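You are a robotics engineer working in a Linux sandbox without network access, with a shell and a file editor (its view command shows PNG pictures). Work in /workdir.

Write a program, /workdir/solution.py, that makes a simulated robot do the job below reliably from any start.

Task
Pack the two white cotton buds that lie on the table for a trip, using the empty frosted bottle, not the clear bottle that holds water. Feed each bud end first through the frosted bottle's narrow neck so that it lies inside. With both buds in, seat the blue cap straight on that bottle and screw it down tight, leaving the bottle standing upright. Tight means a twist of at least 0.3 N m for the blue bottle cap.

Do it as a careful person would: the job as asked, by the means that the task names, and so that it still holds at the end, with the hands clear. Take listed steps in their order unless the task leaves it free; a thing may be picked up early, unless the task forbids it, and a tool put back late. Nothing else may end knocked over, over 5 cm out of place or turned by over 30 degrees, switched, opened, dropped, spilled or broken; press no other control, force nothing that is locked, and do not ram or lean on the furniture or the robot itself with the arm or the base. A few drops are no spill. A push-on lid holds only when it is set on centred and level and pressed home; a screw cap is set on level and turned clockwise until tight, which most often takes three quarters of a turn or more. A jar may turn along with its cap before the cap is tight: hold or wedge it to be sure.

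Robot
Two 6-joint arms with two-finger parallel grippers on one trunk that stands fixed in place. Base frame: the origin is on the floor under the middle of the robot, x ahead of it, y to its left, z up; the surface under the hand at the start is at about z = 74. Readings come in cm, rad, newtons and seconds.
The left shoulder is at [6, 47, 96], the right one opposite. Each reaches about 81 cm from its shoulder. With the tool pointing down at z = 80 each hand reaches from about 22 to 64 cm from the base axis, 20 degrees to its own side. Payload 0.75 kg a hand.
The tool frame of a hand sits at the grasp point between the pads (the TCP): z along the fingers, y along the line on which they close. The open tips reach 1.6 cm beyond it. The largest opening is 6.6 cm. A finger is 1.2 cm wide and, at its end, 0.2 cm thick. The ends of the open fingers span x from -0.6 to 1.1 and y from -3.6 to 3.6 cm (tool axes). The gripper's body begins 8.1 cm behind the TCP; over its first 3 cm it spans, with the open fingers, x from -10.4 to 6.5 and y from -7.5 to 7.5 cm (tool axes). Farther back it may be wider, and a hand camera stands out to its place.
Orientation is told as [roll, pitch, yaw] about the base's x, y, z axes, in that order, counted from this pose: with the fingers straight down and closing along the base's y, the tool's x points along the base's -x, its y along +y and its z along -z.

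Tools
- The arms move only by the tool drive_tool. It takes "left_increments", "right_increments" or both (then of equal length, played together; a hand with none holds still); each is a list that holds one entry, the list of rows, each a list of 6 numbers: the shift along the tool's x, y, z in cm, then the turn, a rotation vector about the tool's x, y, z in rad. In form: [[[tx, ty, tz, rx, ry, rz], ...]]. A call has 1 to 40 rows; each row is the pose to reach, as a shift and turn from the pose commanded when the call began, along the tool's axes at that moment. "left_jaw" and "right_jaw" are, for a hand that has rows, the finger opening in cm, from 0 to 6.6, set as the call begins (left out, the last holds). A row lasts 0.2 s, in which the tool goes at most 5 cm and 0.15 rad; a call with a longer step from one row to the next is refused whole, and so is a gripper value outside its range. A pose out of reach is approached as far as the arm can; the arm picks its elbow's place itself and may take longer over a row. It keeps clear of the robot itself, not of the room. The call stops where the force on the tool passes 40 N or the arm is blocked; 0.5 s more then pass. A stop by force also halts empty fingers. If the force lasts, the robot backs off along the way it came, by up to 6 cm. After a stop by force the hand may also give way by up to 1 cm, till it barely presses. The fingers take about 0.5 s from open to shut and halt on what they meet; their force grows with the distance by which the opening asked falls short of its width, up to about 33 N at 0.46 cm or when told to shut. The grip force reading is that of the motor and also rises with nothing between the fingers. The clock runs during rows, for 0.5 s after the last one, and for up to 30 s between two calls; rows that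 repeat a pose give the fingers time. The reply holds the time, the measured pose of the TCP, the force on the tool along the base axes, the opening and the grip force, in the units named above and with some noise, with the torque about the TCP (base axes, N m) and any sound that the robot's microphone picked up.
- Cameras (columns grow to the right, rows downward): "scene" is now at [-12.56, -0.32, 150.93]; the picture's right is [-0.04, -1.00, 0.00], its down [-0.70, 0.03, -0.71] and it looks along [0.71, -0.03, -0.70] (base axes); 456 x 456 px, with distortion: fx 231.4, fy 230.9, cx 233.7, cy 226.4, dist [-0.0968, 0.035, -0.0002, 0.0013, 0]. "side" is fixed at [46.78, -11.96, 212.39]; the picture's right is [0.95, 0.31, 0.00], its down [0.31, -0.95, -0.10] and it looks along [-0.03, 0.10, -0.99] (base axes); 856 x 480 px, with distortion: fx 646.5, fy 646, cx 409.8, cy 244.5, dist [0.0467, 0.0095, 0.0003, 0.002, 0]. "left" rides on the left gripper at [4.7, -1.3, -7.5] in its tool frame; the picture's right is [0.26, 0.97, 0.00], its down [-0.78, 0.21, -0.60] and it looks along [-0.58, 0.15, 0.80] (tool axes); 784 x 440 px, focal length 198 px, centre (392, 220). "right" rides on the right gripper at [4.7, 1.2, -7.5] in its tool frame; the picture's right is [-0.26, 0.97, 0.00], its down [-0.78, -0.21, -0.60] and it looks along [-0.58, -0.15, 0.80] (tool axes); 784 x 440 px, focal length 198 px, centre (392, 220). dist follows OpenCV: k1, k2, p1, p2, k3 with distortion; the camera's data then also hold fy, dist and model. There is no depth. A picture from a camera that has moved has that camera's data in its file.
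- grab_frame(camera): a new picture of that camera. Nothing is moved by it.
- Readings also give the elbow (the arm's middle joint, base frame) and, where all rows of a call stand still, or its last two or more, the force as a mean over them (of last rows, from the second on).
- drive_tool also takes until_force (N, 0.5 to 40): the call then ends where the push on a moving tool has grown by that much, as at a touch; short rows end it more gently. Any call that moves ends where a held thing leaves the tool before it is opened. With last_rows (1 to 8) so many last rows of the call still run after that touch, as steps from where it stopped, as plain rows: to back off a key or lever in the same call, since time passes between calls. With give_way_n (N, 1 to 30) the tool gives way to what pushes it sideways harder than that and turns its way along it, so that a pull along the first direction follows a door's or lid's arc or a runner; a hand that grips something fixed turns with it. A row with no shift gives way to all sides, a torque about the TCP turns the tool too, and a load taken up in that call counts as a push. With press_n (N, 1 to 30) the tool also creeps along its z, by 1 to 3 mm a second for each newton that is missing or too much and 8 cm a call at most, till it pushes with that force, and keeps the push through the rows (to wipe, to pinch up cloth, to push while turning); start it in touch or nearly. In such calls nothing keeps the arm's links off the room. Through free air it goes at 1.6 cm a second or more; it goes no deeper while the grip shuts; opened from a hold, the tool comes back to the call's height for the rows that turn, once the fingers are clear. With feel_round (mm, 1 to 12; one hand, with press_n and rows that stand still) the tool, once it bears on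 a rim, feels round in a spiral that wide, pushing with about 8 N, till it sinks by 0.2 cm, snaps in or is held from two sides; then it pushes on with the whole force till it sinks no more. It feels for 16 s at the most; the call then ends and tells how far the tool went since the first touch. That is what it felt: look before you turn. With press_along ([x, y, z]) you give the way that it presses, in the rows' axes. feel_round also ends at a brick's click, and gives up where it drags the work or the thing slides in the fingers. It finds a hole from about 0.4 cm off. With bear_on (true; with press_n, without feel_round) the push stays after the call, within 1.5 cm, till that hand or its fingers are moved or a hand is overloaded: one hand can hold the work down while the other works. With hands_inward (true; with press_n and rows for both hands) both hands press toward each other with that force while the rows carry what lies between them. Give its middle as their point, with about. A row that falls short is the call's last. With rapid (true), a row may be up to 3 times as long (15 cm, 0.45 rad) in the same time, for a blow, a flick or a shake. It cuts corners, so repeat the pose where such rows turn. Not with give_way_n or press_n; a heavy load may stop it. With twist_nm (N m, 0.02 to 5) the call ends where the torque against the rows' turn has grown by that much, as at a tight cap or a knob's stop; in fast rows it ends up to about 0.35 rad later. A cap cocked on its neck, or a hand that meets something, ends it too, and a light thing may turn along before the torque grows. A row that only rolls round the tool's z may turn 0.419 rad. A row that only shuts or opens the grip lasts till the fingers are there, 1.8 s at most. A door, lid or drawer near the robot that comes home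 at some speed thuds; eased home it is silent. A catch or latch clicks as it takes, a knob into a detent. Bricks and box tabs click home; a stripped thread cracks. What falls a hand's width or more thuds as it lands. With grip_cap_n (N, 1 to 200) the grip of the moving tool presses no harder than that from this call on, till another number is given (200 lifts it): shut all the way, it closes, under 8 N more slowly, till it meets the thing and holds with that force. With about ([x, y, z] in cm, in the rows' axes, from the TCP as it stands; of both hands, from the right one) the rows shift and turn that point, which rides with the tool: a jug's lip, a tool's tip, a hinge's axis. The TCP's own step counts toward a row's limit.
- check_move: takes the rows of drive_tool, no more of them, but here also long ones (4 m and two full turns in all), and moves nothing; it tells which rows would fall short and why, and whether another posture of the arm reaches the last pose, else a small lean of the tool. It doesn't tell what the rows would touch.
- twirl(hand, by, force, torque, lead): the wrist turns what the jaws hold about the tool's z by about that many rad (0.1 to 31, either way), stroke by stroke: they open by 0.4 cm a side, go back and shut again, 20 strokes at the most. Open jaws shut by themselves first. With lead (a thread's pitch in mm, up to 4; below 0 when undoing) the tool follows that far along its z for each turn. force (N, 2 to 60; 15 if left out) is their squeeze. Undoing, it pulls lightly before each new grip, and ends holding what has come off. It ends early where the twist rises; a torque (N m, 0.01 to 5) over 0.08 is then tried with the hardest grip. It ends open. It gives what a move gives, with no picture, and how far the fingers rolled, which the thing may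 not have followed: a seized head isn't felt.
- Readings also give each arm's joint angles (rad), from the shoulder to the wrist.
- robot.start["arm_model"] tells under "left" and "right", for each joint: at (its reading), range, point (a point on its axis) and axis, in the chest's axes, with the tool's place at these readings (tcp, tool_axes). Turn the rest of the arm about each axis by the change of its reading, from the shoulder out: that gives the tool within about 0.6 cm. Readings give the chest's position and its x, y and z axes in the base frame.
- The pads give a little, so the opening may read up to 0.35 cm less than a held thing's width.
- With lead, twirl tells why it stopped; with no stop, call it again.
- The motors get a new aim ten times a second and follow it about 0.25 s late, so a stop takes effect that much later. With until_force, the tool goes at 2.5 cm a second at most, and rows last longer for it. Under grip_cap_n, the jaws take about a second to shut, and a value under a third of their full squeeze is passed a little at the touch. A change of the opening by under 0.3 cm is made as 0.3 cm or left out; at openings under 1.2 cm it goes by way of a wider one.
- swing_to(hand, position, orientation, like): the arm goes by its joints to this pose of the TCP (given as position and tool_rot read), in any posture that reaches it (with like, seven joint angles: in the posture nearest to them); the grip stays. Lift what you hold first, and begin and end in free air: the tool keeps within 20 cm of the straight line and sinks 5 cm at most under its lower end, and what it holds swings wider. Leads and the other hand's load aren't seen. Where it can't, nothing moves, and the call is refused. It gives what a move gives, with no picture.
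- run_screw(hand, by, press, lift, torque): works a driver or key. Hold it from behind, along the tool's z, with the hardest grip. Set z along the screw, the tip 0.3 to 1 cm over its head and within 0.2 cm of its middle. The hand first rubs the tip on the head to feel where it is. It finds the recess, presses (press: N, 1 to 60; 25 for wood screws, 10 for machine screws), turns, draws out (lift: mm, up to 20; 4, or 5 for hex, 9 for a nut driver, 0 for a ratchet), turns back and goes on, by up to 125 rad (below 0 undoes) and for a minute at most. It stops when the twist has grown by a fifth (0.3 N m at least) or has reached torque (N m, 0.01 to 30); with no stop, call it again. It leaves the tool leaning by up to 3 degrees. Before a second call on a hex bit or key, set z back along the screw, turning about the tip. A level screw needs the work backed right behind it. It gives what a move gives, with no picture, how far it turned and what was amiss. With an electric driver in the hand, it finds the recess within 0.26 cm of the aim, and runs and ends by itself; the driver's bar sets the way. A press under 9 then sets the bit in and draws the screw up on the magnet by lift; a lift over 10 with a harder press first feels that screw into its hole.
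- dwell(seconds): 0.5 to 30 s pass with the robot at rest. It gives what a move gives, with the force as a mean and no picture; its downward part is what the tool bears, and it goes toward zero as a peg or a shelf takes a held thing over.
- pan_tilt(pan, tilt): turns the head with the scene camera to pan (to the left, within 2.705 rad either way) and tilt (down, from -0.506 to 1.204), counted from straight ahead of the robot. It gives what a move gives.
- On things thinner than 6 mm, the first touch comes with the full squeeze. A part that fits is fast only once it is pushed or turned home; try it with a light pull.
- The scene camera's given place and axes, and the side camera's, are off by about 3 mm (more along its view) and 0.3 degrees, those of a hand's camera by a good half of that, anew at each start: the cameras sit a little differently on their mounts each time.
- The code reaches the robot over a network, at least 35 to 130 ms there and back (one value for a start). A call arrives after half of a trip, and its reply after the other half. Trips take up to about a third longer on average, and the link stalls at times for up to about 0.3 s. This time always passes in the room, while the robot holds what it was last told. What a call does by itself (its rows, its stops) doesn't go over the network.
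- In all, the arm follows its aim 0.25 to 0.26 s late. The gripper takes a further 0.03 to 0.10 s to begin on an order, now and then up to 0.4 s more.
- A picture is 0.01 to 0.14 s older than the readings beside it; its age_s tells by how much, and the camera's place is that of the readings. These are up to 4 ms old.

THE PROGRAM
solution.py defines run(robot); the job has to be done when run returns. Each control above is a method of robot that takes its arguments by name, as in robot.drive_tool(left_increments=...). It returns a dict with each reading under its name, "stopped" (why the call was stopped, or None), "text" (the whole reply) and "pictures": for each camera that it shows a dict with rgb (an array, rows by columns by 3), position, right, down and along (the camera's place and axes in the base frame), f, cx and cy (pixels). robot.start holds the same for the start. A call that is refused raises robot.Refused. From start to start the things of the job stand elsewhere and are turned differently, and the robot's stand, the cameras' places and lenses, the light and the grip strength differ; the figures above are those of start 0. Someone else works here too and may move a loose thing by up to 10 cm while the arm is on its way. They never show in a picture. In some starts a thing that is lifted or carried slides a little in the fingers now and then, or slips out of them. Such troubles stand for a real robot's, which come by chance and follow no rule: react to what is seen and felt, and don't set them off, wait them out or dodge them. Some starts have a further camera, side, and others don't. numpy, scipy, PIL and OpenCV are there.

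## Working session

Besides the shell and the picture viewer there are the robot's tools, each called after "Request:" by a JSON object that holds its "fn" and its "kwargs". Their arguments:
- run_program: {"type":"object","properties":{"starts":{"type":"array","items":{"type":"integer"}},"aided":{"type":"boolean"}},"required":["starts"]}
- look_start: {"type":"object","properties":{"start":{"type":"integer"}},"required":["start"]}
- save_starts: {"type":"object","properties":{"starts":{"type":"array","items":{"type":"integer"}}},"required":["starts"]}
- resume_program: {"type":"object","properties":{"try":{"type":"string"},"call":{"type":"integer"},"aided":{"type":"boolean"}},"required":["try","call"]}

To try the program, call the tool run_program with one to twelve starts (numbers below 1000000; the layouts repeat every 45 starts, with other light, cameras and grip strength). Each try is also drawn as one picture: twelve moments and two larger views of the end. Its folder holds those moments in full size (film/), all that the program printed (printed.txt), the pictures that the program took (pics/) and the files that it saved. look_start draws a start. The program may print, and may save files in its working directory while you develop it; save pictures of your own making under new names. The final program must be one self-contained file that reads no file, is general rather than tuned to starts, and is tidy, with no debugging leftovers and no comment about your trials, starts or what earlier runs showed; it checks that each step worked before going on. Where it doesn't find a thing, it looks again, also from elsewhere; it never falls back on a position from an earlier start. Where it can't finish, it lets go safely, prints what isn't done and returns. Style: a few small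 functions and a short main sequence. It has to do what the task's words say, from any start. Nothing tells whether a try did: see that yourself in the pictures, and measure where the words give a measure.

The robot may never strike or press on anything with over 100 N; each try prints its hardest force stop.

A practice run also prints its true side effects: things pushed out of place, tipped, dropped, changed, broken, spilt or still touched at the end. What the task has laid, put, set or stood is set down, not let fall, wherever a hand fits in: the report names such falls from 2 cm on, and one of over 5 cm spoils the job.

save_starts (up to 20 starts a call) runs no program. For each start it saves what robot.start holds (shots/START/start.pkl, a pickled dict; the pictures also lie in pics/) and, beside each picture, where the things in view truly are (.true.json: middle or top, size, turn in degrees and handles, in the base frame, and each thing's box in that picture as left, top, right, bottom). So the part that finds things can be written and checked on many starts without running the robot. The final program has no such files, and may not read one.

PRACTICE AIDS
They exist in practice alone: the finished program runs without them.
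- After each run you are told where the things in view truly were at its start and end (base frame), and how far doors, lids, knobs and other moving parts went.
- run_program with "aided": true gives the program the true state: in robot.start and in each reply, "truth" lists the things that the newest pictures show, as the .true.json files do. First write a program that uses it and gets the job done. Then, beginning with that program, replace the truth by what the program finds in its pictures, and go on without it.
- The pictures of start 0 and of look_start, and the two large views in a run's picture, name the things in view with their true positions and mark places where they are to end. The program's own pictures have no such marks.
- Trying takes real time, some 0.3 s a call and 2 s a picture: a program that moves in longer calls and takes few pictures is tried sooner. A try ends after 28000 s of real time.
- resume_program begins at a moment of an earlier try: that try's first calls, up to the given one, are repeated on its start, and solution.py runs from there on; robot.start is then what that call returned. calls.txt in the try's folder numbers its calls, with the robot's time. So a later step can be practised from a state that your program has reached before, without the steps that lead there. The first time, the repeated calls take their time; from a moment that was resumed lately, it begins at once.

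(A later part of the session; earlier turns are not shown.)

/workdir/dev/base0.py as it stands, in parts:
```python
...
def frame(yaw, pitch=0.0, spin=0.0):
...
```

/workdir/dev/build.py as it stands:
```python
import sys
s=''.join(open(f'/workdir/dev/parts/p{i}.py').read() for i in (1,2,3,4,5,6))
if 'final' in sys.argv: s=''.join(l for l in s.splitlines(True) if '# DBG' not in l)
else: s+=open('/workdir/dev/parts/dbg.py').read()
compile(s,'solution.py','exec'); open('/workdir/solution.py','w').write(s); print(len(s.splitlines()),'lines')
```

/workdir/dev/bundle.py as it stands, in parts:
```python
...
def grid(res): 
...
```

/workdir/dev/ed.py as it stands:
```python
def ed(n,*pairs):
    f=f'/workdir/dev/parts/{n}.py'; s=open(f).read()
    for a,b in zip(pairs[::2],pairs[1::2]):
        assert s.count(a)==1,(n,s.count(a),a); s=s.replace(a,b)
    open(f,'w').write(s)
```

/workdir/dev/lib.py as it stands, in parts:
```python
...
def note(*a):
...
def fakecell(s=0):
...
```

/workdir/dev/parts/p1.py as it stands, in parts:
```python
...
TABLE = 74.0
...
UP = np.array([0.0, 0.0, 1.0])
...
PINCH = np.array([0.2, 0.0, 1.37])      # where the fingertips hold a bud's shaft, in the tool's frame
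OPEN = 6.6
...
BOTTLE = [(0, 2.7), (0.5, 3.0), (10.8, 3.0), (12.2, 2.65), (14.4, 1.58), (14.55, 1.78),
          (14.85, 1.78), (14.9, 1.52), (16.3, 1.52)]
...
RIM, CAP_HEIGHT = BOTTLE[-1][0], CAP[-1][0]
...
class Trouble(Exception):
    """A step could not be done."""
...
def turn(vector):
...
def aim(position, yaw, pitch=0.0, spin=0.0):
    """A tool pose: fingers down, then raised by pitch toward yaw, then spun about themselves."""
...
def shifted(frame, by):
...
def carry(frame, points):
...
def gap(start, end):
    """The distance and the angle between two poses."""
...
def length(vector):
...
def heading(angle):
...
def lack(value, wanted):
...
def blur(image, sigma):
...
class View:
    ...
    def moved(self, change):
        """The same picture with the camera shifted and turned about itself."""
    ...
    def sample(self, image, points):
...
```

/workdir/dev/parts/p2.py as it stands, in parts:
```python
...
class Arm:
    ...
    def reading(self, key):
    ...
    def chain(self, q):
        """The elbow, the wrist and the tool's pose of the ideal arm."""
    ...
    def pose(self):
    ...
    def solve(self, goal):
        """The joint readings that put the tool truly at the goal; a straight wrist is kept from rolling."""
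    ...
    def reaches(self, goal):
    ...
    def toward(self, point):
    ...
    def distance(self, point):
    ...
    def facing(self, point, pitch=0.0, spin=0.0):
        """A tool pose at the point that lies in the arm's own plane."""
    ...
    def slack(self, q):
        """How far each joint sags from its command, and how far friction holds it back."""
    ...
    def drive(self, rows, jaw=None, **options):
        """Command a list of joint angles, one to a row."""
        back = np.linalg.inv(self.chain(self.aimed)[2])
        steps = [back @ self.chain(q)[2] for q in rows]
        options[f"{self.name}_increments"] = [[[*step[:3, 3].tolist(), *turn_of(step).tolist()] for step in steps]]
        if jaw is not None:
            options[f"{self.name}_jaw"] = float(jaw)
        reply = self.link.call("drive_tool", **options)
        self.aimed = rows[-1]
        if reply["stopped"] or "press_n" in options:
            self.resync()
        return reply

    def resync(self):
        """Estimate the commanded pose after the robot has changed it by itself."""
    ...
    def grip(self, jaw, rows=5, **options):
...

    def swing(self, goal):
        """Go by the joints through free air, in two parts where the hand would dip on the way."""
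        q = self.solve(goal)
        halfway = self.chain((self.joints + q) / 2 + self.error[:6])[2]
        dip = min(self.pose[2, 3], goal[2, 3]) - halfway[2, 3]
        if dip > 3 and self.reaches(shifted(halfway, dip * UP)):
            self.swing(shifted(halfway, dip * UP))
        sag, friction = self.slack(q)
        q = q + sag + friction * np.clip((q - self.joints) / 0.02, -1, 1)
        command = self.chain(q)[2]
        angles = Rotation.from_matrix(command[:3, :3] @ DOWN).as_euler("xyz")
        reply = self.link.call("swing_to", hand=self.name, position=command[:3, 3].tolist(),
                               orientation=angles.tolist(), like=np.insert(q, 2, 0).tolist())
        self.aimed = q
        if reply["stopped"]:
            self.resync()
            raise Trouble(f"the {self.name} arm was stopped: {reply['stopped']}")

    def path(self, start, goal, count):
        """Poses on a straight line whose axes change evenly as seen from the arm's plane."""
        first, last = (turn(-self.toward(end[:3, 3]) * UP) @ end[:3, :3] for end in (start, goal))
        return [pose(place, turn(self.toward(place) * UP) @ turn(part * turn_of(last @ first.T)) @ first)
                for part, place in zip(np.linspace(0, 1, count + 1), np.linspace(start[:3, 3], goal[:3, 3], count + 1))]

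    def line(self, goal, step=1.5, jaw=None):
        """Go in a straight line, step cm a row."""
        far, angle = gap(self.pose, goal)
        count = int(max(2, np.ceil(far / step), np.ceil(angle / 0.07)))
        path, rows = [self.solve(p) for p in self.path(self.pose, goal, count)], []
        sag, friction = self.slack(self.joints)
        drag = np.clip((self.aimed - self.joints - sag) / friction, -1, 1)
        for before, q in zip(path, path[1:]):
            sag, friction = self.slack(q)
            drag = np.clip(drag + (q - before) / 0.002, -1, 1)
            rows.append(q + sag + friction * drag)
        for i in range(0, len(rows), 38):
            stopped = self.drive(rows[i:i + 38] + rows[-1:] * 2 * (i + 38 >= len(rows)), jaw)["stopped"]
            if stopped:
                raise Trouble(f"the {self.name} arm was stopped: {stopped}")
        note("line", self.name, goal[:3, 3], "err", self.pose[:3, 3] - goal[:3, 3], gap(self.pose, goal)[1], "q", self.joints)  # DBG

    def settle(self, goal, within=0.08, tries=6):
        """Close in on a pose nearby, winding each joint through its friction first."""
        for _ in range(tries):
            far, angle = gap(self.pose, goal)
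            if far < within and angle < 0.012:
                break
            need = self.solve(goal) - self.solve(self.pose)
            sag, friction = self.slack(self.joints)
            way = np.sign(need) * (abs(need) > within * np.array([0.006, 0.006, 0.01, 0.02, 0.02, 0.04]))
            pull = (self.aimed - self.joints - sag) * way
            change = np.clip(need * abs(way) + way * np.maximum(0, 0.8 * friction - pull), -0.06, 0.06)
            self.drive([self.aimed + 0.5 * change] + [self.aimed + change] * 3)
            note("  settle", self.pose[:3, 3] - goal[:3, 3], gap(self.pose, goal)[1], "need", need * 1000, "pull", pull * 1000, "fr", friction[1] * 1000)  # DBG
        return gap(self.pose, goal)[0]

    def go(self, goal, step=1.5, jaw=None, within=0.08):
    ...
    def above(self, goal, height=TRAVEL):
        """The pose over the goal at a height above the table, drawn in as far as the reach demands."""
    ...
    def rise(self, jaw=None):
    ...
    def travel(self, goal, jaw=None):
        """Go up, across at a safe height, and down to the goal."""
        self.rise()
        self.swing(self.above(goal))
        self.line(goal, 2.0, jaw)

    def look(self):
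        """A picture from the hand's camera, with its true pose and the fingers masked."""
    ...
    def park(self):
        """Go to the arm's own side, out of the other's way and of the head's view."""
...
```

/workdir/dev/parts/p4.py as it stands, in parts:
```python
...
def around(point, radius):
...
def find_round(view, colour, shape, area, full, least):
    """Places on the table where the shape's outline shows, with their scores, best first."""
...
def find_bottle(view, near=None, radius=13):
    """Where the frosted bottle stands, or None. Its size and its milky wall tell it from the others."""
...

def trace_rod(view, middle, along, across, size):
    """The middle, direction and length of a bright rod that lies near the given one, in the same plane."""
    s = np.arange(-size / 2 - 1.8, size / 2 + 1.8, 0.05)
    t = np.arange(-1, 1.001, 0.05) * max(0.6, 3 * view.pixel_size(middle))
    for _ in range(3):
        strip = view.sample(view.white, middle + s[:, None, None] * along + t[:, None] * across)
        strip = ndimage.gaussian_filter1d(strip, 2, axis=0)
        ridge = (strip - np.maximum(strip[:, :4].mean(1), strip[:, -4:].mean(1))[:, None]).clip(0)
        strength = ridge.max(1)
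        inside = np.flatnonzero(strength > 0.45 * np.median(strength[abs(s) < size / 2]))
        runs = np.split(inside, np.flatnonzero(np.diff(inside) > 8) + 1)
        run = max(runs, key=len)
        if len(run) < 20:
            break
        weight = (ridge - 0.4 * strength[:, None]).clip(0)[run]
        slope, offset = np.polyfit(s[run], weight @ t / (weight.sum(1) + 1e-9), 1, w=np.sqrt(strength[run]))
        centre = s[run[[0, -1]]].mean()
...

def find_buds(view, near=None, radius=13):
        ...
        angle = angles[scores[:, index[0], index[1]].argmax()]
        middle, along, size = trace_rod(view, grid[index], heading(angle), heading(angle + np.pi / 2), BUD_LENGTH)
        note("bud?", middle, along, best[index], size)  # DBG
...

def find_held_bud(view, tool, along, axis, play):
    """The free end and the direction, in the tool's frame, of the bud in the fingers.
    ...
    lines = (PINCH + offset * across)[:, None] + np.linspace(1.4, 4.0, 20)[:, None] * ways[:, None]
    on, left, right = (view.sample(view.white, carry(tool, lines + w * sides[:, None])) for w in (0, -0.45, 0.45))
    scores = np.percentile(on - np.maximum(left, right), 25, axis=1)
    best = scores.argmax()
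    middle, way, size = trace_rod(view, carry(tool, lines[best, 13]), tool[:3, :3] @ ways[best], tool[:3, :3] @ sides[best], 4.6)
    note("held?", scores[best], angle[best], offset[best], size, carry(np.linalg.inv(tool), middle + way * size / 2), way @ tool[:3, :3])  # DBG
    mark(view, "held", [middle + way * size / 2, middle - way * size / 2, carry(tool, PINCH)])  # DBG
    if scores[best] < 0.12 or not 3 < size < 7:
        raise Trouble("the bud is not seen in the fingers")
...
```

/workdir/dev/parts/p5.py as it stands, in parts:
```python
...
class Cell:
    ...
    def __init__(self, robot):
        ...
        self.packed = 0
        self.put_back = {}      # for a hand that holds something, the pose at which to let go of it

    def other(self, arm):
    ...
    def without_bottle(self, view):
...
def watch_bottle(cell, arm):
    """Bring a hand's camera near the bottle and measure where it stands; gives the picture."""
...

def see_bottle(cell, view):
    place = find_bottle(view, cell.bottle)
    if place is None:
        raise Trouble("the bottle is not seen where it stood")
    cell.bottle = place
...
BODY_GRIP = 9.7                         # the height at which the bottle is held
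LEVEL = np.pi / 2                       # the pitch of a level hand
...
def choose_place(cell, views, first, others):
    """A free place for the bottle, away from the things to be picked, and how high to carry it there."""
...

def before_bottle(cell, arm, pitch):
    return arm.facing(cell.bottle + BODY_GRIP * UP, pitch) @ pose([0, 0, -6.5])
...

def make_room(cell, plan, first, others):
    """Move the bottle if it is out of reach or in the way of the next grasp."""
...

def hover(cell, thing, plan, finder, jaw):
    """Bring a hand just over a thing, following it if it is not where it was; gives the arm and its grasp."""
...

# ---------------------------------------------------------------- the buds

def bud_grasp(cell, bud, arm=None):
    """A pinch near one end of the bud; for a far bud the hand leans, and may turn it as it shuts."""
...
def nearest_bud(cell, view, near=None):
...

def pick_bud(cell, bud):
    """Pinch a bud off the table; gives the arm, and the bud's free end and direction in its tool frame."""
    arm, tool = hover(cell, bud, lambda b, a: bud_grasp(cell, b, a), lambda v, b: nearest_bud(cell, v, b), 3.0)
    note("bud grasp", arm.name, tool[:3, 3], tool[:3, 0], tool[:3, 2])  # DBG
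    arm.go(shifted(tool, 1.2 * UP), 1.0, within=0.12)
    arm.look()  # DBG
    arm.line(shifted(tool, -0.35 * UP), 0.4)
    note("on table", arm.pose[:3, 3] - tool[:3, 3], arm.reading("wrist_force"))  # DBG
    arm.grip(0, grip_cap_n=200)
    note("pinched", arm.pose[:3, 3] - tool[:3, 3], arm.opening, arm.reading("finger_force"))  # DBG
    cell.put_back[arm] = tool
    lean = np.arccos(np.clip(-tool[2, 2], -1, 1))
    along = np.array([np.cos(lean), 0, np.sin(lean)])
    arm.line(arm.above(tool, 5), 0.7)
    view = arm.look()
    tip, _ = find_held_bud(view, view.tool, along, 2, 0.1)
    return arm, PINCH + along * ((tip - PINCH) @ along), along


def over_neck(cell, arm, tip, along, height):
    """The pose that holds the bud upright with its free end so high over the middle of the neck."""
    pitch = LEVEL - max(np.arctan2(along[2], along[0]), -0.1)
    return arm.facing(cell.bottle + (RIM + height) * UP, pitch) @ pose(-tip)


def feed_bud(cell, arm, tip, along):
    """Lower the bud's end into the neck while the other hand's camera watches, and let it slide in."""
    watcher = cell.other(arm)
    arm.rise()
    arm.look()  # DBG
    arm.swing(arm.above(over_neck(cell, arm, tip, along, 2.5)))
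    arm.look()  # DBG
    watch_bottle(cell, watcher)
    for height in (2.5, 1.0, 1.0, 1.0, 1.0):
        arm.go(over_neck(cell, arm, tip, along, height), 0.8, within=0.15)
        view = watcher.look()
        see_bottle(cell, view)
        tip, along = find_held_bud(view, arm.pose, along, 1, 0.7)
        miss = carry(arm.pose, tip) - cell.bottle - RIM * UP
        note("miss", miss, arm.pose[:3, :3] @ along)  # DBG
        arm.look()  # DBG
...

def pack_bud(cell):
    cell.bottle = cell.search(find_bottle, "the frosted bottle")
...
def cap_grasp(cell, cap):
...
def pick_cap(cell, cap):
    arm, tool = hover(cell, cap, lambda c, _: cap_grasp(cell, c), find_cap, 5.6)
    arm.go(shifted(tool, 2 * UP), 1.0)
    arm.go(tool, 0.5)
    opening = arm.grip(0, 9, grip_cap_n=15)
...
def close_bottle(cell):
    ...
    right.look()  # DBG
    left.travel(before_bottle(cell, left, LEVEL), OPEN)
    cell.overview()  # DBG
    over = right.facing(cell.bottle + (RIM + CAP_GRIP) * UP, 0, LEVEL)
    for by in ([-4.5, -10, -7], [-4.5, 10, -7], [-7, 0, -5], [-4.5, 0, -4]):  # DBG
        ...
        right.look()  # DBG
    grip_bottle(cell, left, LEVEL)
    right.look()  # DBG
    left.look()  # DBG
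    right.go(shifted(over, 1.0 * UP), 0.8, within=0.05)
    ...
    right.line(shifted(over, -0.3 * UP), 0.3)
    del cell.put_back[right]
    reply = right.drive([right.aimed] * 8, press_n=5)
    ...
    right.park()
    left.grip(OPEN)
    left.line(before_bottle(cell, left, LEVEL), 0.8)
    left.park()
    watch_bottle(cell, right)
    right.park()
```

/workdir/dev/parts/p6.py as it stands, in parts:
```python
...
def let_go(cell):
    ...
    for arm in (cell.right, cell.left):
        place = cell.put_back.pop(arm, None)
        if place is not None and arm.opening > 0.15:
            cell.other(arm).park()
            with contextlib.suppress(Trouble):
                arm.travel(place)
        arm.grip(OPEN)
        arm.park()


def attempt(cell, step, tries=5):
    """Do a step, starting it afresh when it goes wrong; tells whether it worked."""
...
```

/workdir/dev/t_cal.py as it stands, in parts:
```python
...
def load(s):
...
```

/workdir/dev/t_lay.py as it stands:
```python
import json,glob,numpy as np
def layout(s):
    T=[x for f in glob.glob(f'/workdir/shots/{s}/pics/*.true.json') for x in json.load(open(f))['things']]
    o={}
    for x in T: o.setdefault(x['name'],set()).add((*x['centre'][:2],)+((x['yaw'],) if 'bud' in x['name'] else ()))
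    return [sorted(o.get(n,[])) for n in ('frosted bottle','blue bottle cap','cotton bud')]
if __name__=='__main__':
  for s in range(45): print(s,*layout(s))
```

```bash
cd /workdir/dev; ./lg 008_start27 '>>|TROUBLE|line|place|Trace|Error' 420 | head -14; python - <<'E'
import pickle
L=pickle.load(open('/workdir/runs/008_start27/log.pkl','rb'))
for n,k,r in L:
    if 'reach' in r['text']: print(r.keys()); print(r['text']); break
E
```

```text
 62.9 #49 place [ 46. -17. 74.] 1.701 12.042 3.013
 68.2 #51 line right [23.74 -8.76 86.23] err [-0.09 -0.17 -0.27] 0.013 q [ 1.16 0.31 2.54 -0.02 -0.9 0.04]
 70.9 #55 line right [23.74 -8.76 86.23] err [ 0.14 -0.04 -0.08] 0.01 q [ 1.16 0.31 2.54 -0.01 -0.91 0.04]
 75.2 #58 >> drive_tool None ["right hand out of reach, approached as far as the arm can: row 4 (row 4: the arm would meet the robot's body; short by 0.6 cm and 0.0 rad)"]
 75.2 #58 line right [26.13 -3.27 83.7 ] err [-1.77 -4.08 1.52] 0.006 q [ 1.16 0.37 2.48 -0.02 -0.91 0.04]
 76.0 #59 >> drive_tool None ["right hand out of reach, approached as far as the arm can: row 1 (row 1: the arm would meet the robot's body; short by 1.1 cm and 0.017 rad)"]
 76.8 #60 >> drive_tool None ["right hand out of reach, approached as far as the arm can: row 1 (row 1: the arm would meet the robot's body; short by 1.2 cm and 0.017 rad)"]
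 77.6 #61 >> drive_tool None ["right hand out of reach, approached as far as the arm can: row 1 (row 1: the arm would meet the robot's body; short by 1.2 cm and 0.017 rad)"]
 78.4 #62 >> drive_tool None ["right hand out of reach, approached as far as the arm can: row 1 (row 1: the arm would meet the robot's body; short by 1.2 cm and 0.017 rad)"]
 79.2 #63 >> drive_tool None ["right hand out of reach, approached as far as the arm can: row 1 (row 1: the arm would meet the robot's body; short by 1.1 cm and 0.017 rad)"]
 80.0 #64 >> drive_tool None ["right hand out of reach, approached as far as the arm can: row 1 (row 1: the arm would meet the robot's body; short by 1.2 cm and 0.017 rad)"]
 80.0 #64 TROUBLE the right hand did not get to its place
 81.6 #66 Traceback (most recent call last):
 File "solution.py", line 1135, in run
dict_keys(['stopped', 'text', 'clock', 'left_position', 'left_tool_rot', 'left_wrist_force', 'left_wrist_torque', 'left_gripper_width', 'left_finger_force', 'left_joint angles', 'left_elbow', 'right_position', 'right_tool_rot', 'right_wrist_force', 'right_wrist_torque', 'right_gripper_width', 'right_finger_force', 'right_joint angles', 'right_elbow', 'right hand out of reach, approached as far as the arm can', "right joints allow a turn about the tool's z of", 'chest position', 'chest axes', 'head pan, tilt', 'truth'])
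clock: 75.2
left_position: [33.84, 47.13, 112.57]
left_tool_rot: [0.0, -0.016, 0.007]
left_wrist_force: [3.3, 0.8, -0.3]
left_wrist_torque: [0.04, -0.03, 0.01]
left_gripper_width: 6.59
left_finger_force: 0.0
left_joint angles: [-0.005, -0.257, 0.0, 1.627, 0.0, 1.758, 0.002]
left_elbow: [4.11, 47.0, 126.5]
right_position: [23.22, -6.86, 85.95]
right_tool_rot: [0.092, -1.199, 1.077]
right_wrist_force: [-5.7, -9.5, 7.4]
right_wrist_torque: [0.32, -0.15, -0.06]
right_gripper_width: 6.59
right_finger_force: 0.1
right_joint angles: [1.157, 0.367, 0.0, 2.478, -0.023, -0.906, 0.042]
right_elbow: [12.59, -32.1, 121.88]
right hand out of reach, approached as far as the arm can: row 4 (row 4: the arm would meet the robot's body; short by 0.6 cm and 0.0 rad)
right joints allow a turn about the tool's z of: [0.0, -0.349]
chest position: [-0.01, 0.01, 95.99]
chest axes: [[1.0, 0.0, 0.0], [0.0, 1.0, 0.0], [0.0, 0.0, 1.0]]
head pan, tilt: [-0.002, 0.85]
```

```bash
cd /workdir/dev; python sheet.py 008_start0 020:130,100,400,330,1.5 021 022:130,100,400,330,1.5 019 023:130,100,400,330,1.5
```

```text
(no output)
```

View /tmp/a.png

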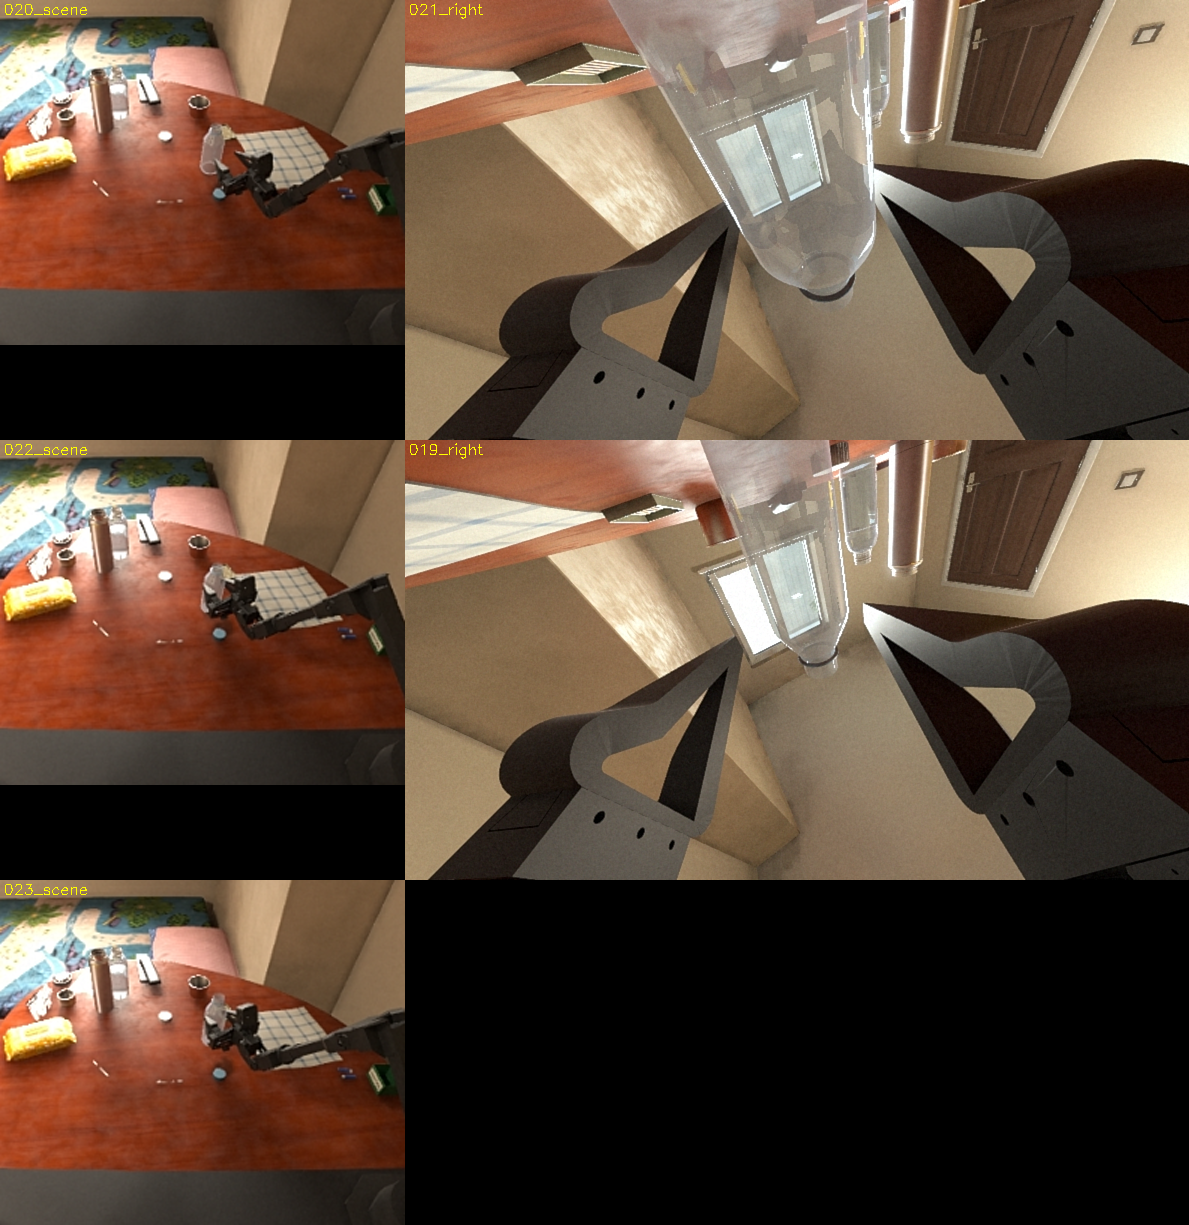

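```bash
cd /workdir/dev; cp -r parts parts_008; python - <<'E'
from ed import ed
import re
s=open('parts/p2.py').read()
a=s.index('    def swing(self, goal):'); b=s.index('    def settle(')
s=s[:a]+'''    def path(self, start, goal, count):
        """Poses on a straight line; seen from the arm's plane, their axes change as by evenly turning joints."""
        joints = np.linspace(self.solve(start), self.solve(goal), count + 1) + self.error[:6]
        tools = [shifted(self.chain(q)[2], self.error[6:9]) for q in joints]
        return [pose(place, turn((self.toward(place) - self.toward(tool[:3, 3])) * UP) @ tool[:3, :3])
                for tool, place in zip(tools, np.linspace(start[:3, 3], goal[:3, 3], count + 1))]

    def line(self, goal, step=3.0, jaw=None):
        """Go in a straight line, at most step cm a row."""
        rough = self.path(self.pose, goal, 8)
        far, angle = 8 * np.max([gap(a, b) for a, b in zip(rough, rough[1:])], 0)
        count = int(max(2, np.ceil(far / step), np.ceil(angle / 0.09)))
        path, rows = [self.solve(p) for p in self.path(self.pose, goal, count)], []
        sag, friction = self.slack(self.joints)
        drag = np.clip((self.aimed - self.joints - sag) / friction, -1, 1)
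        for before, q in zip(path, path[1:]):
            sag, friction = self.slack(q)
            drag = np.clip(drag + (q - before) / 0.002, -1, 1)
            rows.append(q + sag + friction * drag)
        rows = [(self.aimed + rows[0]) / 2] + rows + rows[-1:] * 2
        for i in range(0, len(rows), 40):
            self.drive(rows[i:i + 40], jaw)
        note("line", self.name, goal[:3, 3], "err", self.pose[:3, 3] - goal[:3, 3], gap(self.pose, goal)[1], "q", self.joints)  # DBG

'''+s[b:]
open('parts/p2.py','w').write(s)
ed('p2','''        if reply["stopped"] or "press_n" in options:
            self.resync()
        return reply
''','''        short = reply["stopped"] or "out of reach" in reply["text"]
        if short or "press_n" in options:
            self.resync()
        if short and not {"press_n", "twist_nm"} & set(options):
            raise Trouble(f"the {self.name} arm fell short: {reply['stopped'] or 'out of reach'}")
        return reply
''',
'''        self.rise()
        self.swing(self.above(goal))
''','''        self.rise()
        self.line(self.above(goal))
''',
'''            self.rise()
            self.swing(rest)''','''            self.rise()
            self.line(rest)''')
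s=open('parts/p5.py').read().replace('.swing(','.line('); open('parts/p5.py','w').write(s)
ed('p4','''def trace_rod(view, middle, along, across, size):''','''def trace_rod(view, image, middle, along, across, size):''',
'strip = view.sample(view.white, middle','strip = view.sample(image, middle',
'trace_rod(view, grid[index]','trace_rod(view, view.white, grid[index]',
'def find_held_bud(view, tool, along, axis, play):','''def thin_changes(view, before):
    """How strongly each pixel shows something thin that was not in the picture before."""
    change = (128 + (view.rgb.astype(int) - before.rgb) // 2).astype(np.uint8)
    return blur(length(change.astype(np.float32) - cv2.medianBlur(change, 15)), 0.7) / 30


def find_held_bud(view, image, tool, along, axis, play):''',
'(view.sample(view.white, carry(tool, lines','(view.sample(image, carry(tool, lines',
'''    middle, way, size = trace_rod(view, carry(tool, lines[best, 13]), tool[:3, :3] @ ways[best], tool[:3, :3] @ sides[best], 4.6)''',
'''    middle, way, size = trace_rod(view, image, carry(tool, lines[best, 13]),
                                  tool[:3, :3] @ ways[best], tool[:3, :3] @ sides[best], 4.6)''',
'not 3 < size < 7:','size < 2.5:')
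s=open('parts/p5.py').read()
a=s.index('def before_bottle('); b=s.index('def make_room(')
s=s[:a]+'''def side_grip(arm, place, back=0.0):
    """The level pose that holds a bottle at this place; near the robot's own stand it runs along its edge."""
    yaw = arm.toward(place) if place[0] > 33 else arm.side * LEVEL
    return aim(place + BODY_GRIP * UP, yaw, LEVEL) @ pose([0, 0, -back])


def check_bottle(cell):
    """Make sure from the head that the bottle has not been moved."""
    view = cell.overview()
    near = find_round(view, "pale", BOTTLE, around(cell.bottle, 2.7), 0.25, 0.3)
    note("check", [(p - cell.bottle, s) for p, s in near])  # DBG
    if not near or length(near[0][0] - cell.bottle) > 1.2:
        raise Trouble("the bottle has been moved")


def grip_bottle(cell, arm):
    """Move in on the bottle's body from the side and shut the fingers on it."""
    arm.travel(side_grip(arm, cell.bottle, 6.5), OPEN)
    for back in (5.0, 0.0):
        arm.go(side_grip(arm, cell.bottle, back), 0.7, within=0.2)
        check_bottle(cell)
    arm.look()  # DBG
    cell.holding[arm] = "bottle", side_grip(arm, cell.bottle)
    opening = arm.grip(0, 9, grip_cap_n=18)
    note("bottle grip", opening, arm.reading("finger_force"))  # DBG
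    if opening < 5.2:
        raise Trouble("the fingers did not shut on the bottle")


def release_bottle(cell, arm):
    arm.grip(OPEN)
    del cell.holding[arm]
    arm.line(arm.pose @ pose([0, 0, -6.5]), 1.0)
    arm.park()


def move_bottle(cell, first, others):
    """Carry the bottle, just over the table, to where both hands can work on it."""
    overview = cell.overview()
    arm = cell.right if 38 < cell.right.distance(cell.bottle) < 76 else cell.left
    views = [overview, watch_bottle(cell, arm)]
    place, lift = choose_place(cell, [cell.without_bottle(v) for v in views], first, others)
    grip_bottle(cell, arm)
    start = arm.pose
    end = shifted(side_grip(arm, place), (start[2, 3] - TABLE - BODY_GRIP) * UP)
    arm.line(shifted(start, lift * UP), 0.5)
    arm.line(shifted(end, lift * UP), 1.2)
    cell.overview()  # DBG
    arm.line(shifted(end, -0.15 * UP), 0.4)
    cell.bottle = place
    release_bottle(cell, arm)
    see_bottle(cell, cell.overview())


'''+s[b:]
a=s.index('def hover('); b=s.index('# ---------------------------------------------------------------- the buds')
s=s[:a]+'''def hover(cell, thing, plan, finder, jaw, last):
    """Bring a hand down to last cm over its grasp, following the thing if it is not where it was."""
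    arm, tool = plan(thing, None) or (None, None)
    for _ in range(4):
        if arm is None:
            break
        if gap(arm.pose, arm.above(tool, 8))[0] > 12:
            arm.travel(arm.above(tool, 8), jaw)
        elif gap(arm.pose, tool)[1] > 0.3:
            arm.line(arm.above(arm.pose, 8))
            arm.travel(arm.above(tool, 8), jaw)
        else:
            arm.line(arm.above(tool, 8), 2.0, jaw)
        thing = finder(arm.look(), thing)
        arm, tool = thing is not None and plan(thing, arm) or (None, None)
        if arm and gap(arm.pose, arm.above(tool, 8))[0] < 1.5 and gap(arm.pose, tool)[1] < 0.2:
            arm.go(shifted(tool, last * UP), 1.0, within=0.12)
            again = finder(arm.look(), thing)
            if again is not None and length(np.ravel(again)[:3] - np.ravel(thing)[:3]) < 0.7:
                return arm, tool
    raise Trouble("the hand could not be brought over the thing to pick")


'''+s[b:]
a=s.index('def pick_bud('); b=s.index('def pack_bud(')
s=s[:a]+'''def pick_bud(cell, bud):
    """Pinch a bud off the table; gives the arm, and the bud's free end and direction in its tool frame."""
    arm, tool = hover(cell, bud, lambda b, a: bud_grasp(cell, b, a), lambda v, b: nearest_bud(cell, v, b), 3.0, 1.5)
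    note("bud grasp", arm.name, tool[:3, 3], tool[:3, 0], tool[:3, 2])  # DBG
    arm.line(shifted(tool, -0.35 * UP), 0.4)
    note("on table", arm.pose[:3, 3] - tool[:3, 3], arm.reading("wrist_force"))  # DBG
    opening = arm.grip(0, grip_cap_n=200)
    note("pinched", arm.pose[:3, 3] - tool[:3, 3], arm.opening, arm.reading("finger_force"))  # DBG
    if not 0.15 < opening < 0.7:
        raise Trouble("the fingers did not shut on the bud")
    cell.holding[arm] = "bud", tool
    lean = np.arccos(np.clip(-tool[2, 2], -1, 1))
    along = np.array([np.cos(lean), 0, np.sin(lean)])
    arm.line(arm.above(tool, 5), 0.7)
    view = arm.look()
    tip, _ = find_held_bud(view, view.white, view.tool, along, 2, 0.1)
    return arm, PINCH + along * ((tip - PINCH) @ along), along


def over_neck(cell, arm, tip, along, height):
    """The pose that holds the bud upright with its free end so high over the middle of the neck."""
    pitch = LEVEL - max(np.arctan2(along[2], along[0]), -0.1)
    return arm.facing(cell.bottle + (RIM + height) * UP, pitch) @ pose(-tip)


def feed_bud(cell, arm, tip, along):
    """Lower the bud's end into the neck while the other hand's camera watches, and let it slide in."""
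    watcher = cell.other(arm)
    arm.travel(shifted(over_neck(cell, arm, tip, along, 3.0), -6 * heading(arm.toward(cell.bottle))))
    before = watch_bottle(cell, watcher)
    for _ in range(4):
        arm.go(over_neck(cell, arm, tip, along, 2.5), 1.0, within=0.15)
        view, free = watcher.look(), length(tip - PINCH)
        see_bottle(cell, view, 1.0)
        end, along = find_held_bud(view, thin_changes(view, before), arm.pose, along, 1, 0.7)
        tip = end + along * lack(length(end - PINCH), free)
        miss = carry(arm.pose, tip) - cell.bottle - RIM * UP
        note("miss", miss, arm.pose[:3, :3] @ along)  # DBG
        if length(miss[:2]) < 0.45 and (arm.pose[:3, :3] @ along)[2] < -0.97:
            break
    else:
        raise Trouble("the bud could not be brought over the neck")
    depth = carry(arm.pose, PINCH)[2] - TABLE - RIM - 1.8
    arm.line(shifted(arm.pose, depth * arm.pose[:3, :3] @ along), 0.6)
    see_bottle(cell, watcher.look(), 0.6)
    if arm.opening < 0.15:
        raise Trouble("the bud has left the fingers")
    arm.grip(2.0)
    del cell.holding[arm]
    watcher.look()  # DBG
    watcher.park()
    arm.park()


'''+s[b:]
open('parts/p5.py','w').write(s)
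ed('p5','''def see_bottle(cell, view):
    place = find_bottle(view, cell.bottle)
    if place is None:
''','''def see_bottle(cell, view, within=np.inf):
    place = find_bottle(view, cell.bottle)
    if place is None or length(place - cell.bottle) > within:
''',
'self.put_back = {}      # for a hand that holds something, the pose at which to let go of it','self.holding = {}       # for a hand that holds something: what it is, and the pose at which it took it',
'''lambda c, _: cap_grasp(cell, c), find_cap, 5.6)
    arm.go(shifted(tool, 2 * UP), 1.0)
''','''lambda c, _: cap_grasp(cell, c), find_cap, 5.6, 2.5)
''',
'cell.put_back[arm] = tool\n    arm.look()','cell.holding[arm] = "cap", tool\n    arm.look()',
'''    left.travel(before_bottle(cell, left, LEVEL), OPEN)
    cell.overview()  # DBG
''','''    grip_bottle(cell, left)
''',
'''    grip_bottle(cell, left, LEVEL)
    right.look()  # DBG
''','',
'del cell.put_back[right]','del cell.holding[right]',
'''    left.grip(OPEN)
    left.line(before_bottle(cell, left, LEVEL), 0.8)
    left.park()
''','''    release_bottle(cell, left)
''')
ed('p6','''        place = cell.put_back.pop(arm, None)
        if place is not None and arm.opening > 0.15:
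            cell.other(arm).park()
            with contextlib.suppress(Trouble):
                arm.travel(place)
        arm.grip(OPEN)
        arm.park()
''','''        thing, place = cell.holding.get(arm, (None, None))
        if thing == "bottle":
            release_bottle(cell, arm)
        cell.holding.pop(arm, None)
        if thing in ("bud", "cap") and arm.opening > 0.15:
            if cell.other(arm) not in cell.holding:
                cell.other(arm).park()
            with contextlib.suppress(Trouble):
                arm.travel(place)
        arm.grip(OPEN)
        arm.park()
''')
E
python build.py; cat > t_near.py <<'E'
from lib import *
from t_lay import layout
for s in range(45):
    L=layout(s); b=[np.array(t['centre']) for t in L if t['name']=='frosted bottle'][0]; b[2]=74
    c=fakecell(s); arm=c.right if 38<c.right.distance(b)<76 else c.left
    ps=[side_grip(arm,b,k) for k in (6.5,0)]; ok=[arm.reaches(p) for p in ps+[arm.above(ps[0])]]
    if b[0]<35 or not all(ok): print(s,b[:2],arm.name,ok,arm.solve(ps[0]),arm.solve(ps[1]))
E
python t_near.py 2>&1 | tail -20
```

```text
1149 lines
Traceback (most recent call last):
  File "/workdir/dev/t_near.py", line 4, in <module>
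    L=layout(s); b=[np.array(t['centre']) for t in L if t['name']=='frosted bottle'][0]; b[2]=74
                                                        ~^^^^^^^^
TypeError: list indices must be integers or slices, not str
```

```bash
cd /workdir/dev; cat t_lay.py | head -12; sed -i "s/L=layout(s); b=.*/L=layout(s); b=np.array(L[0],float); b[2]=74/" t_near.py; python -c "
from t_lay import layout; print(layout(27))"
```

```text
import json,glob,numpy as np
def layout(s):
    T=[x for f in glob.glob(f'/workdir/shots/{s}/pics/*.true.json') for x in json.load(open(f))['things']]
    o={}
    for x in T: o.setdefault(x['name'],set()).add((*x['centre'][:2],)+((x['yaw'],) if 'bud' in x['name'] else ()))
    return [sorted(o.get(n,[])) for n in ('frosted bottle','blue bottle cap','cotton bud')]
if __name__=='__main__':
  for s in range(45): print(s,*layout(s))
[[(26.0, -3.5)], [(29.9, -13.0)], [(30.7, 20.6, 51.0), (42.9, 7.9, 117.0)]]
```

```bash
cd /workdir/dev; sed -i "s/b=np.array(L\[0\],float); b\[2\]=74/b=np.array([*L[0][0],74.])/" t_near.py; python t_near.py 2>&1 | tail -20
```

```text
8 [30.9 -9.2] right [True, True, True] [ 0.43  0.76  2.3  -1.14 -1.54  0.07] [ 0.62  0.78  2.19 -0.96 -1.47  0.15]
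14 [33.2  1. ] right [True, True, True] [ 1.06  0.77  2.25  0.   -1.45 -0.  ] [ 1.06  0.82  2.01  0.   -1.26 -0.  ]
24 [ 43.8 -21.7] right [False, True, True] [ 0.59  0.79  2.57  0.   -1.79  0.  ] [ 0.59  0.76  2.36 -0.   -1.55  0.  ]
27 [26.  -3.5] right [True, True, True] [ 0.7   0.76  2.34 -0.87 -1.54  0.03] [ 0.87  0.78  2.18 -0.71 -1.43  0.12]
39 [30.7 -4. ] right [True, True, True] [ 0.59  0.77  2.22 -0.99 -1.49  0.13] [ 0.75  0.8   2.07 -0.84 -1.39  0.2 ]
40 [30.  13.1] right [True, True, True] [ 0.95  0.89  1.75 -0.68 -1.18  0.3 ] [ 1.03  0.99  1.49 -0.65 -1.02  0.38]
42 [ 31.5 -13.9] right [True, True, True] [ 0.25  0.76  2.34 -1.32 -1.56  0.04] [ 0.48  0.77  2.26 -1.1  -1.52  0.11]
43 [ 38.  -14.6] right [False, True, True] [ 0.79  0.78  2.57  0.   -1.78  0.  ] [ 0.79  0.76  2.36  0.   -1.55 -0.  ]
```

```bash
cd /workdir/dev; python - <<'E'
from ed import ed
ed('p5','''    """The level pose that holds a bottle at this place; near the robot's own stand it runs along its edge."""
    yaw = arm.toward(place) if place[0] > 33 else arm.side * LEVEL
    return aim(place + BODY_GRIP * UP, yaw, LEVEL) @ pose([0, 0, -back])''',
'''    """The pose that holds a bottle at this place from the side, along the edge of the robot's stand if near it."""
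    yaw = arm.toward(place) if place[0] > 33 else arm.side * LEVEL
    return aim(place + BODY_GRIP * UP, yaw, LEVEL - 0.25 * (arm.name == "right")) @ pose([0, 0, -back])''')
ed('p6','''        if not attempt(cell, step):''','''        if step is pack_bud and not attempt(cell, step, 3) and False: pass  # DBG
        if step is pack_bud: continue  # DBG
        if not attempt(cell, step, 2):''')
E
python t_near.py | grep False; python build.py; cat parts/p6.py | tail -16
```

```text
1151 lines
            let_go(cell)
    return False


def run(robot):
    cell = Cell(robot)
    steps = [(calibrate, "calibrating the arms"), (pack_bud, "packing the first bud"),
             (pack_bud, "packing the second bud"), (close_bottle, "screwing the cap on")]
    for i, (step, _) in enumerate(steps):
        note("STEP", _)  # DBG
        if step is pack_bud and not attempt(cell, step, 3) and False: pass  # DBG
        if step is pack_bud: continue  # DBG
        if not attempt(cell, step, 2):
            print("Not done:", ", ".join(name for _, name in steps[i:]))
            return
    print("Both buds are in the bottle and the cap is tight.")
```

Request:
{"fn": "run_program", "kwargs": {"starts": [12,0,27,33], "aided": true}}

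```text
start 12: the program ran to its end; ended at 587 s after 289 calls; force stops 0; side effects: none; picture: runs/009_start12/film.png
truly, at the start (base frame, cm): cotton bud middle [33.4, 11.9, 74.2], turned -96.0 degrees; frosted bottle middle [39.8, -9.4, 82.1], turned 107.0 degrees; cotton bud middle [31.1, 19.2, 74.2], turned -28.0 degrees; blue bottle cap middle [31.0, -13.0, 74.8], turned -180.0 degrees
truly, at the end (base frame, cm): cotton bud middle [33.4, 11.9, 74.2], turned -96.0 degrees; frosted bottle middle [45.2, -17.5, 82.2], turned 98.0 degrees; cotton bud middle [31.8, 20.3, 74.2], turned -28.0 degrees; battery middle [50.5, -51.0, 74.5], turned 90.0 degrees; used battery box middle [48.0, -60.5, 76.2], turned -180.0 degrees; battery middle [53.0, -51.0, 74.5], turned -100.0 degrees
truly, parts that move: wipe pack lid turns from 0 (shut) to 150 (open) degrees: -0 at the start, -0 to -0 on the way, -0 at the end
the fingers did not shut on the bud
the fingers did not shut on the bud
the fingers did not shut on the bud
the fingers did not shut on the bud
the fingers did not shut on the bud
the fingers did not shut on the bud
the left arm fell short: out of reach
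the left arm fell short: out of reach
Not done: screwing the cap on

start 0: the program ran to its end; ended at 637 s after 327 calls; force stops 0; side effects: frosted bottle was pushed out of place; picture: runs/009_start0/film.png
truly, at the start (base frame, cm): cotton bud middle [48.7, -3.8, 74.2], turned 92.0 degrees; frosted bottle middle [62.5, -16.5, 82.1], turned -78.0 degrees; cotton bud middle [53.5, 16.1, 74.2], turned 40.0 degrees; blue bottle cap middle [50.8, -18.0, 74.8], turned -180.0 degrees
truly, at the end (base frame, cm): cotton bud middle [44.9, -4.3, 74.2], turned 75.0 degrees; frosted bottle middle [34.7, -0.5, 82.1], turned -47.0 degrees; cotton bud middle [51.0, 19.2, 74.2], turned 66.0 degrees; battery middle [50.5, -56.0, 74.5], turned 90.0 degrees; battery middle [53.0, -56.0, 74.5], turned -100.0 degrees; used battery box middle [48.0, -65.5, 76.2], turned -180.0 degrees
truly, parts that move: wipe pack lid turns from 0 (shut) to 150 (open) degrees: -0 at the start, -0 to -0 on the way, -0 at the end; flat remote power key slides from 0 (shut) to 1 (open) mm: -0 at the start, -0 to -0 on the way, -0 at the end
the fingers did not shut on the bud
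the left hand did not get to its place
the fingers did not shut on the bud
the fingers did not shut on the bud
the fingers did not shut on the bud
the fingers did not shut on the bud
the left arm fell short: out of reach
the hand could not be brought over the thing to pick
Not done: screwing the cap on

start 27: the program ran to its end; ended at 582 s after 275 calls; force stops 0; side effects: none; picture: runs/009_start27/film.png
truly, at the start (base frame, cm): cotton bud middle [42.9, 7.9, 74.2], turned 117.0 degrees; frosted bottle middle [26.0, -3.5, 82.1], turned -86.0 degrees; cotton bud middle [30.7, 20.6, 74.2], turned 51.0 degrees; blue bottle cap middle [29.9, -13.0, 74.8], turned 180.0 degrees
truly, at the end (base frame, cm): cotton bud middle [42.9, 7.9, 74.2], turned 117.0 degrees; frosted bottle middle [45.9, -17.0, 82.1], turned -127.0 degrees; cotton bud middle [46.5, -18.4, 78.0], turned 120.0 degrees; used battery box middle [48.0, -60.5, 76.2], turned 180.0 degrees; battery middle [50.5, -51.0, 74.5], turned 90.0 degrees; battery middle [53.0, -51.0, 74.5], turned -100.0 degrees; wipe pack lid middle [64.5, 41.5, 79.0], turned to -0.0 degrees (shut 0.0, open 150.0)
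truly, parts that move: wipe pack lid turns from 0 (shut) to 150 (open) degrees: -0 at the start, -0 to -0 on the way, -0 at the end
the fingers did not shut on the bud
the fingers did not shut on the bud
the fingers did not shut on the bud
the left arm fell short: out of reach
the left arm fell short: out of reach
Not done: screwing the cap on

start 33: the program ran to its end; ended at 576 s after 302 calls; force stops 0; side effects: frosted bottle/cap is still touched; picture: runs/009_start33/film.png
truly, at the start (base frame, cm): cotton bud middle [35.8, 17.0, 74.2], turned 91.0 degrees; frosted bottle middle [40.8, 7.2, 82.1], turned -180.0 degrees; cotton bud middle [39.3, 26.9, 74.2], turned 150.0 degrees; blue bottle cap middle [31.5, -8.0, 74.8], turned 180.0 degrees; white bottle cap middle [56.5, 7.0, 74.8], turned 180.0 degrees
truly, at the end (base frame, cm): cotton bud middle [36.5, 16.9, 74.2], turned 93.0 degrees; frosted bottle middle [47.7, -11.9, 82.2], turned 163.0 degrees; cotton bud middle [47.6, 21.9, 74.2], turned 151.0 degrees; used battery box middle [48.0, -55.5, 76.2], turned 180.0 degrees; blue bottle cap middle [18.4, -58.4, 75.8], turned 21.0 degrees; battery middle [50.5, -46.0, 74.5], turned 90.0 degrees; battery middle [53.0, -46.0, 74.5], turned -100.0 degrees
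truly, parts that move: wipe pack lid turns from 0 (shut) to 150 (open) degrees: -0 at the start, -0 to -0 on the way, -0 at the end
the fingers did not shut on the bud
the fingers did not shut on the bud
the fingers did not shut on the bud
the fingers did not shut on the bud
the fingers did not shut on the bud
the fingers did not shut on the bud
Both buds are in the bottle and the cap is tight.
```

```bash
cd /workdir/dev; for r in 009_start12 009_start27; do echo == $r; ./lg $r 'TROUBLE|>>|pinched|held\?|miss|STEP|check|bottle grip|cap grip' 210 | head -32; done
```

```text
== 009_start12
 103.3 #44 STEP packing the first bud
 130.5 #58 pinched [ 0.12 -0.18 0.34] 0.0 25.8
 130.5 #58 TROUBLE the fingers did not shut on the bud
 160.0 #75 pinched [ 0.22 -0.32 0.32] 0.0 25.7
 160.0 #75 TROUBLE the fingers did not shut on the bud
 196.8 #97 pinched [ 0.36 -0.39 0.37] 0.0 25.7
 196.8 #97 TROUBLE the fingers did not shut on the bud
 207.2 #101 STEP packing the second bud
 226.0 #114 pinched [ 0.39 -0.41 0.34] 0.0 25.8
 226.0 #114 TROUBLE the fingers did not shut on the bud
 263.6 #135 pinched [ 0.48 -0.62 0.56] 0.0 25.8
 263.6 #135 TROUBLE the fingers did not shut on the bud
 299.6 #153 pinched [ 0.27 -0.41 0.48] 0.0 26.3
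 299.6 #153 TROUBLE the fingers did not shut on the bud
 312.9 #157 STEP screwing the cap on
 330.0 #169 check [(array([0.3, 0.3, 0. ]), np.float64(0.9868870377540588))]
 334.2 #172 check [(array([-0.3, 0.3, 0. ]), np.float64(0.9416674971580505))]
 338.2 #175 bottle grip 5.62 15.1
 417.6 #215 cap grip 3.46 12.7 [-0.19 0.08 0.06]
 446.9 #230 check [(array([-0.3, 0.3, 0. ]), np.float64(0.997689425945282))]
 450.6 #232 >> drive_tool None ['left hand out of reach, approached as far as the arm can: row 1 (row 1: joint 2 at its end (1 is at the shoulder); short by 0.7 cm and 0.0 rad)']
 450.6 #232 TROUBLE the left arm fell short: out of reach
 525.0 #264 cap grip 3.46 12.9 [-0.05 -0.08 -0.02]
 554.7 #280 check [(array([-0.3, 0.3, 0. ]), np.float64(0.9960518479347229))]
 557.0 #281 >> drive_tool None ['left hand out of reach, approached as far as the arm can: row 8 (row 8: joint 2 at its end (1 is at the shoulder); short by 0.7 cm and 0.0 rad)']
 557.0 #281 TROUBLE the left arm fell short: out of reach
== 009_start27
 105.2 #44 STEP packing the first bud
 133.4 #57 check [(array([-0.3, -0.3, 0. ]), np.float64(1.0)), (array([ 0.3, -0.3, 0. ]), np.float64(1.0))]
 144.6 #65 check [(array([-0.3, -0.3, 0. ]), np.float64(0.9797142744064331))]
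 148.5 #68 bottle grip 5.58 16.3
 199.3 #91 pinched [ 0.28 -0.29 0.21] 0.4 24.0
 202.6 #94 held? 1.058 [-0.03] [-0.01] 5.15 [ 5.88 -0.1 1.37] [ 1. -0. 0.]
 230.6 #109 held? 0.898 [0.02] [-0.22] 6.25 [5.43 0. 1.57] [ 1. -0. 0.]
 230.6 #109 miss [-0.01 -0.23 2.45] [-0.01 -0.01 -1. ]
 237.8 #113 >> drive_tool None ['heard: thud']
 251.7 #118 STEP packing the second bud
 272.7 #131 pinched [ 0.45 -0.54 0.73] 0.0 18.4
 272.7 #131 TROUBLE the fingers did not shut on the bud
 312.7 #153 pinched [ 0.27 -0.32 0.57] 0.0 19.3
 312.7 #153 TROUBLE the fingers did not shut on the bud
 352.8 #175 pinched [ 0.18 -0.37 0.49] 0.0 18.8
 352.8 #175 TROUBLE the fingers did not shut on the bud
 364.6 #179 STEP screwing the cap on
 406.0 #201 cap grip 3.46 13.7 [-0.09 -0.08 -0.02]
 441.5 #220 check [(array([-0.3, 0.3, 0. ]), np.float64(0.9984470009803772))]
 444.1 #221 >> drive_tool None ['left hand out of reach, approached as far as the arm can: row 9 (row 9: joint 2 at its end (1 is at the shoulder); short by 0.4 cm and 0.0 rad)']
 444.1 #221 TROUBLE the left arm fell short: out of reach
 514.5 #249 cap grip 3.46 13.7 [-0.16 0.02 0.02]
 547.3 #266 check [(array([-0.3, 0.3, 0. ]), np.float64(0.9961309432983398))]
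 549.7 #267 >> drive_tool None ['left hand out of reach, approached as far as the arm can: row 8 (row 8: joint 2 at its end (1 is at the shoulder); short by 0.7 cm and 0.0 rad)']
 549.7 #267 TROUBLE the left arm fell short: out of reach
```

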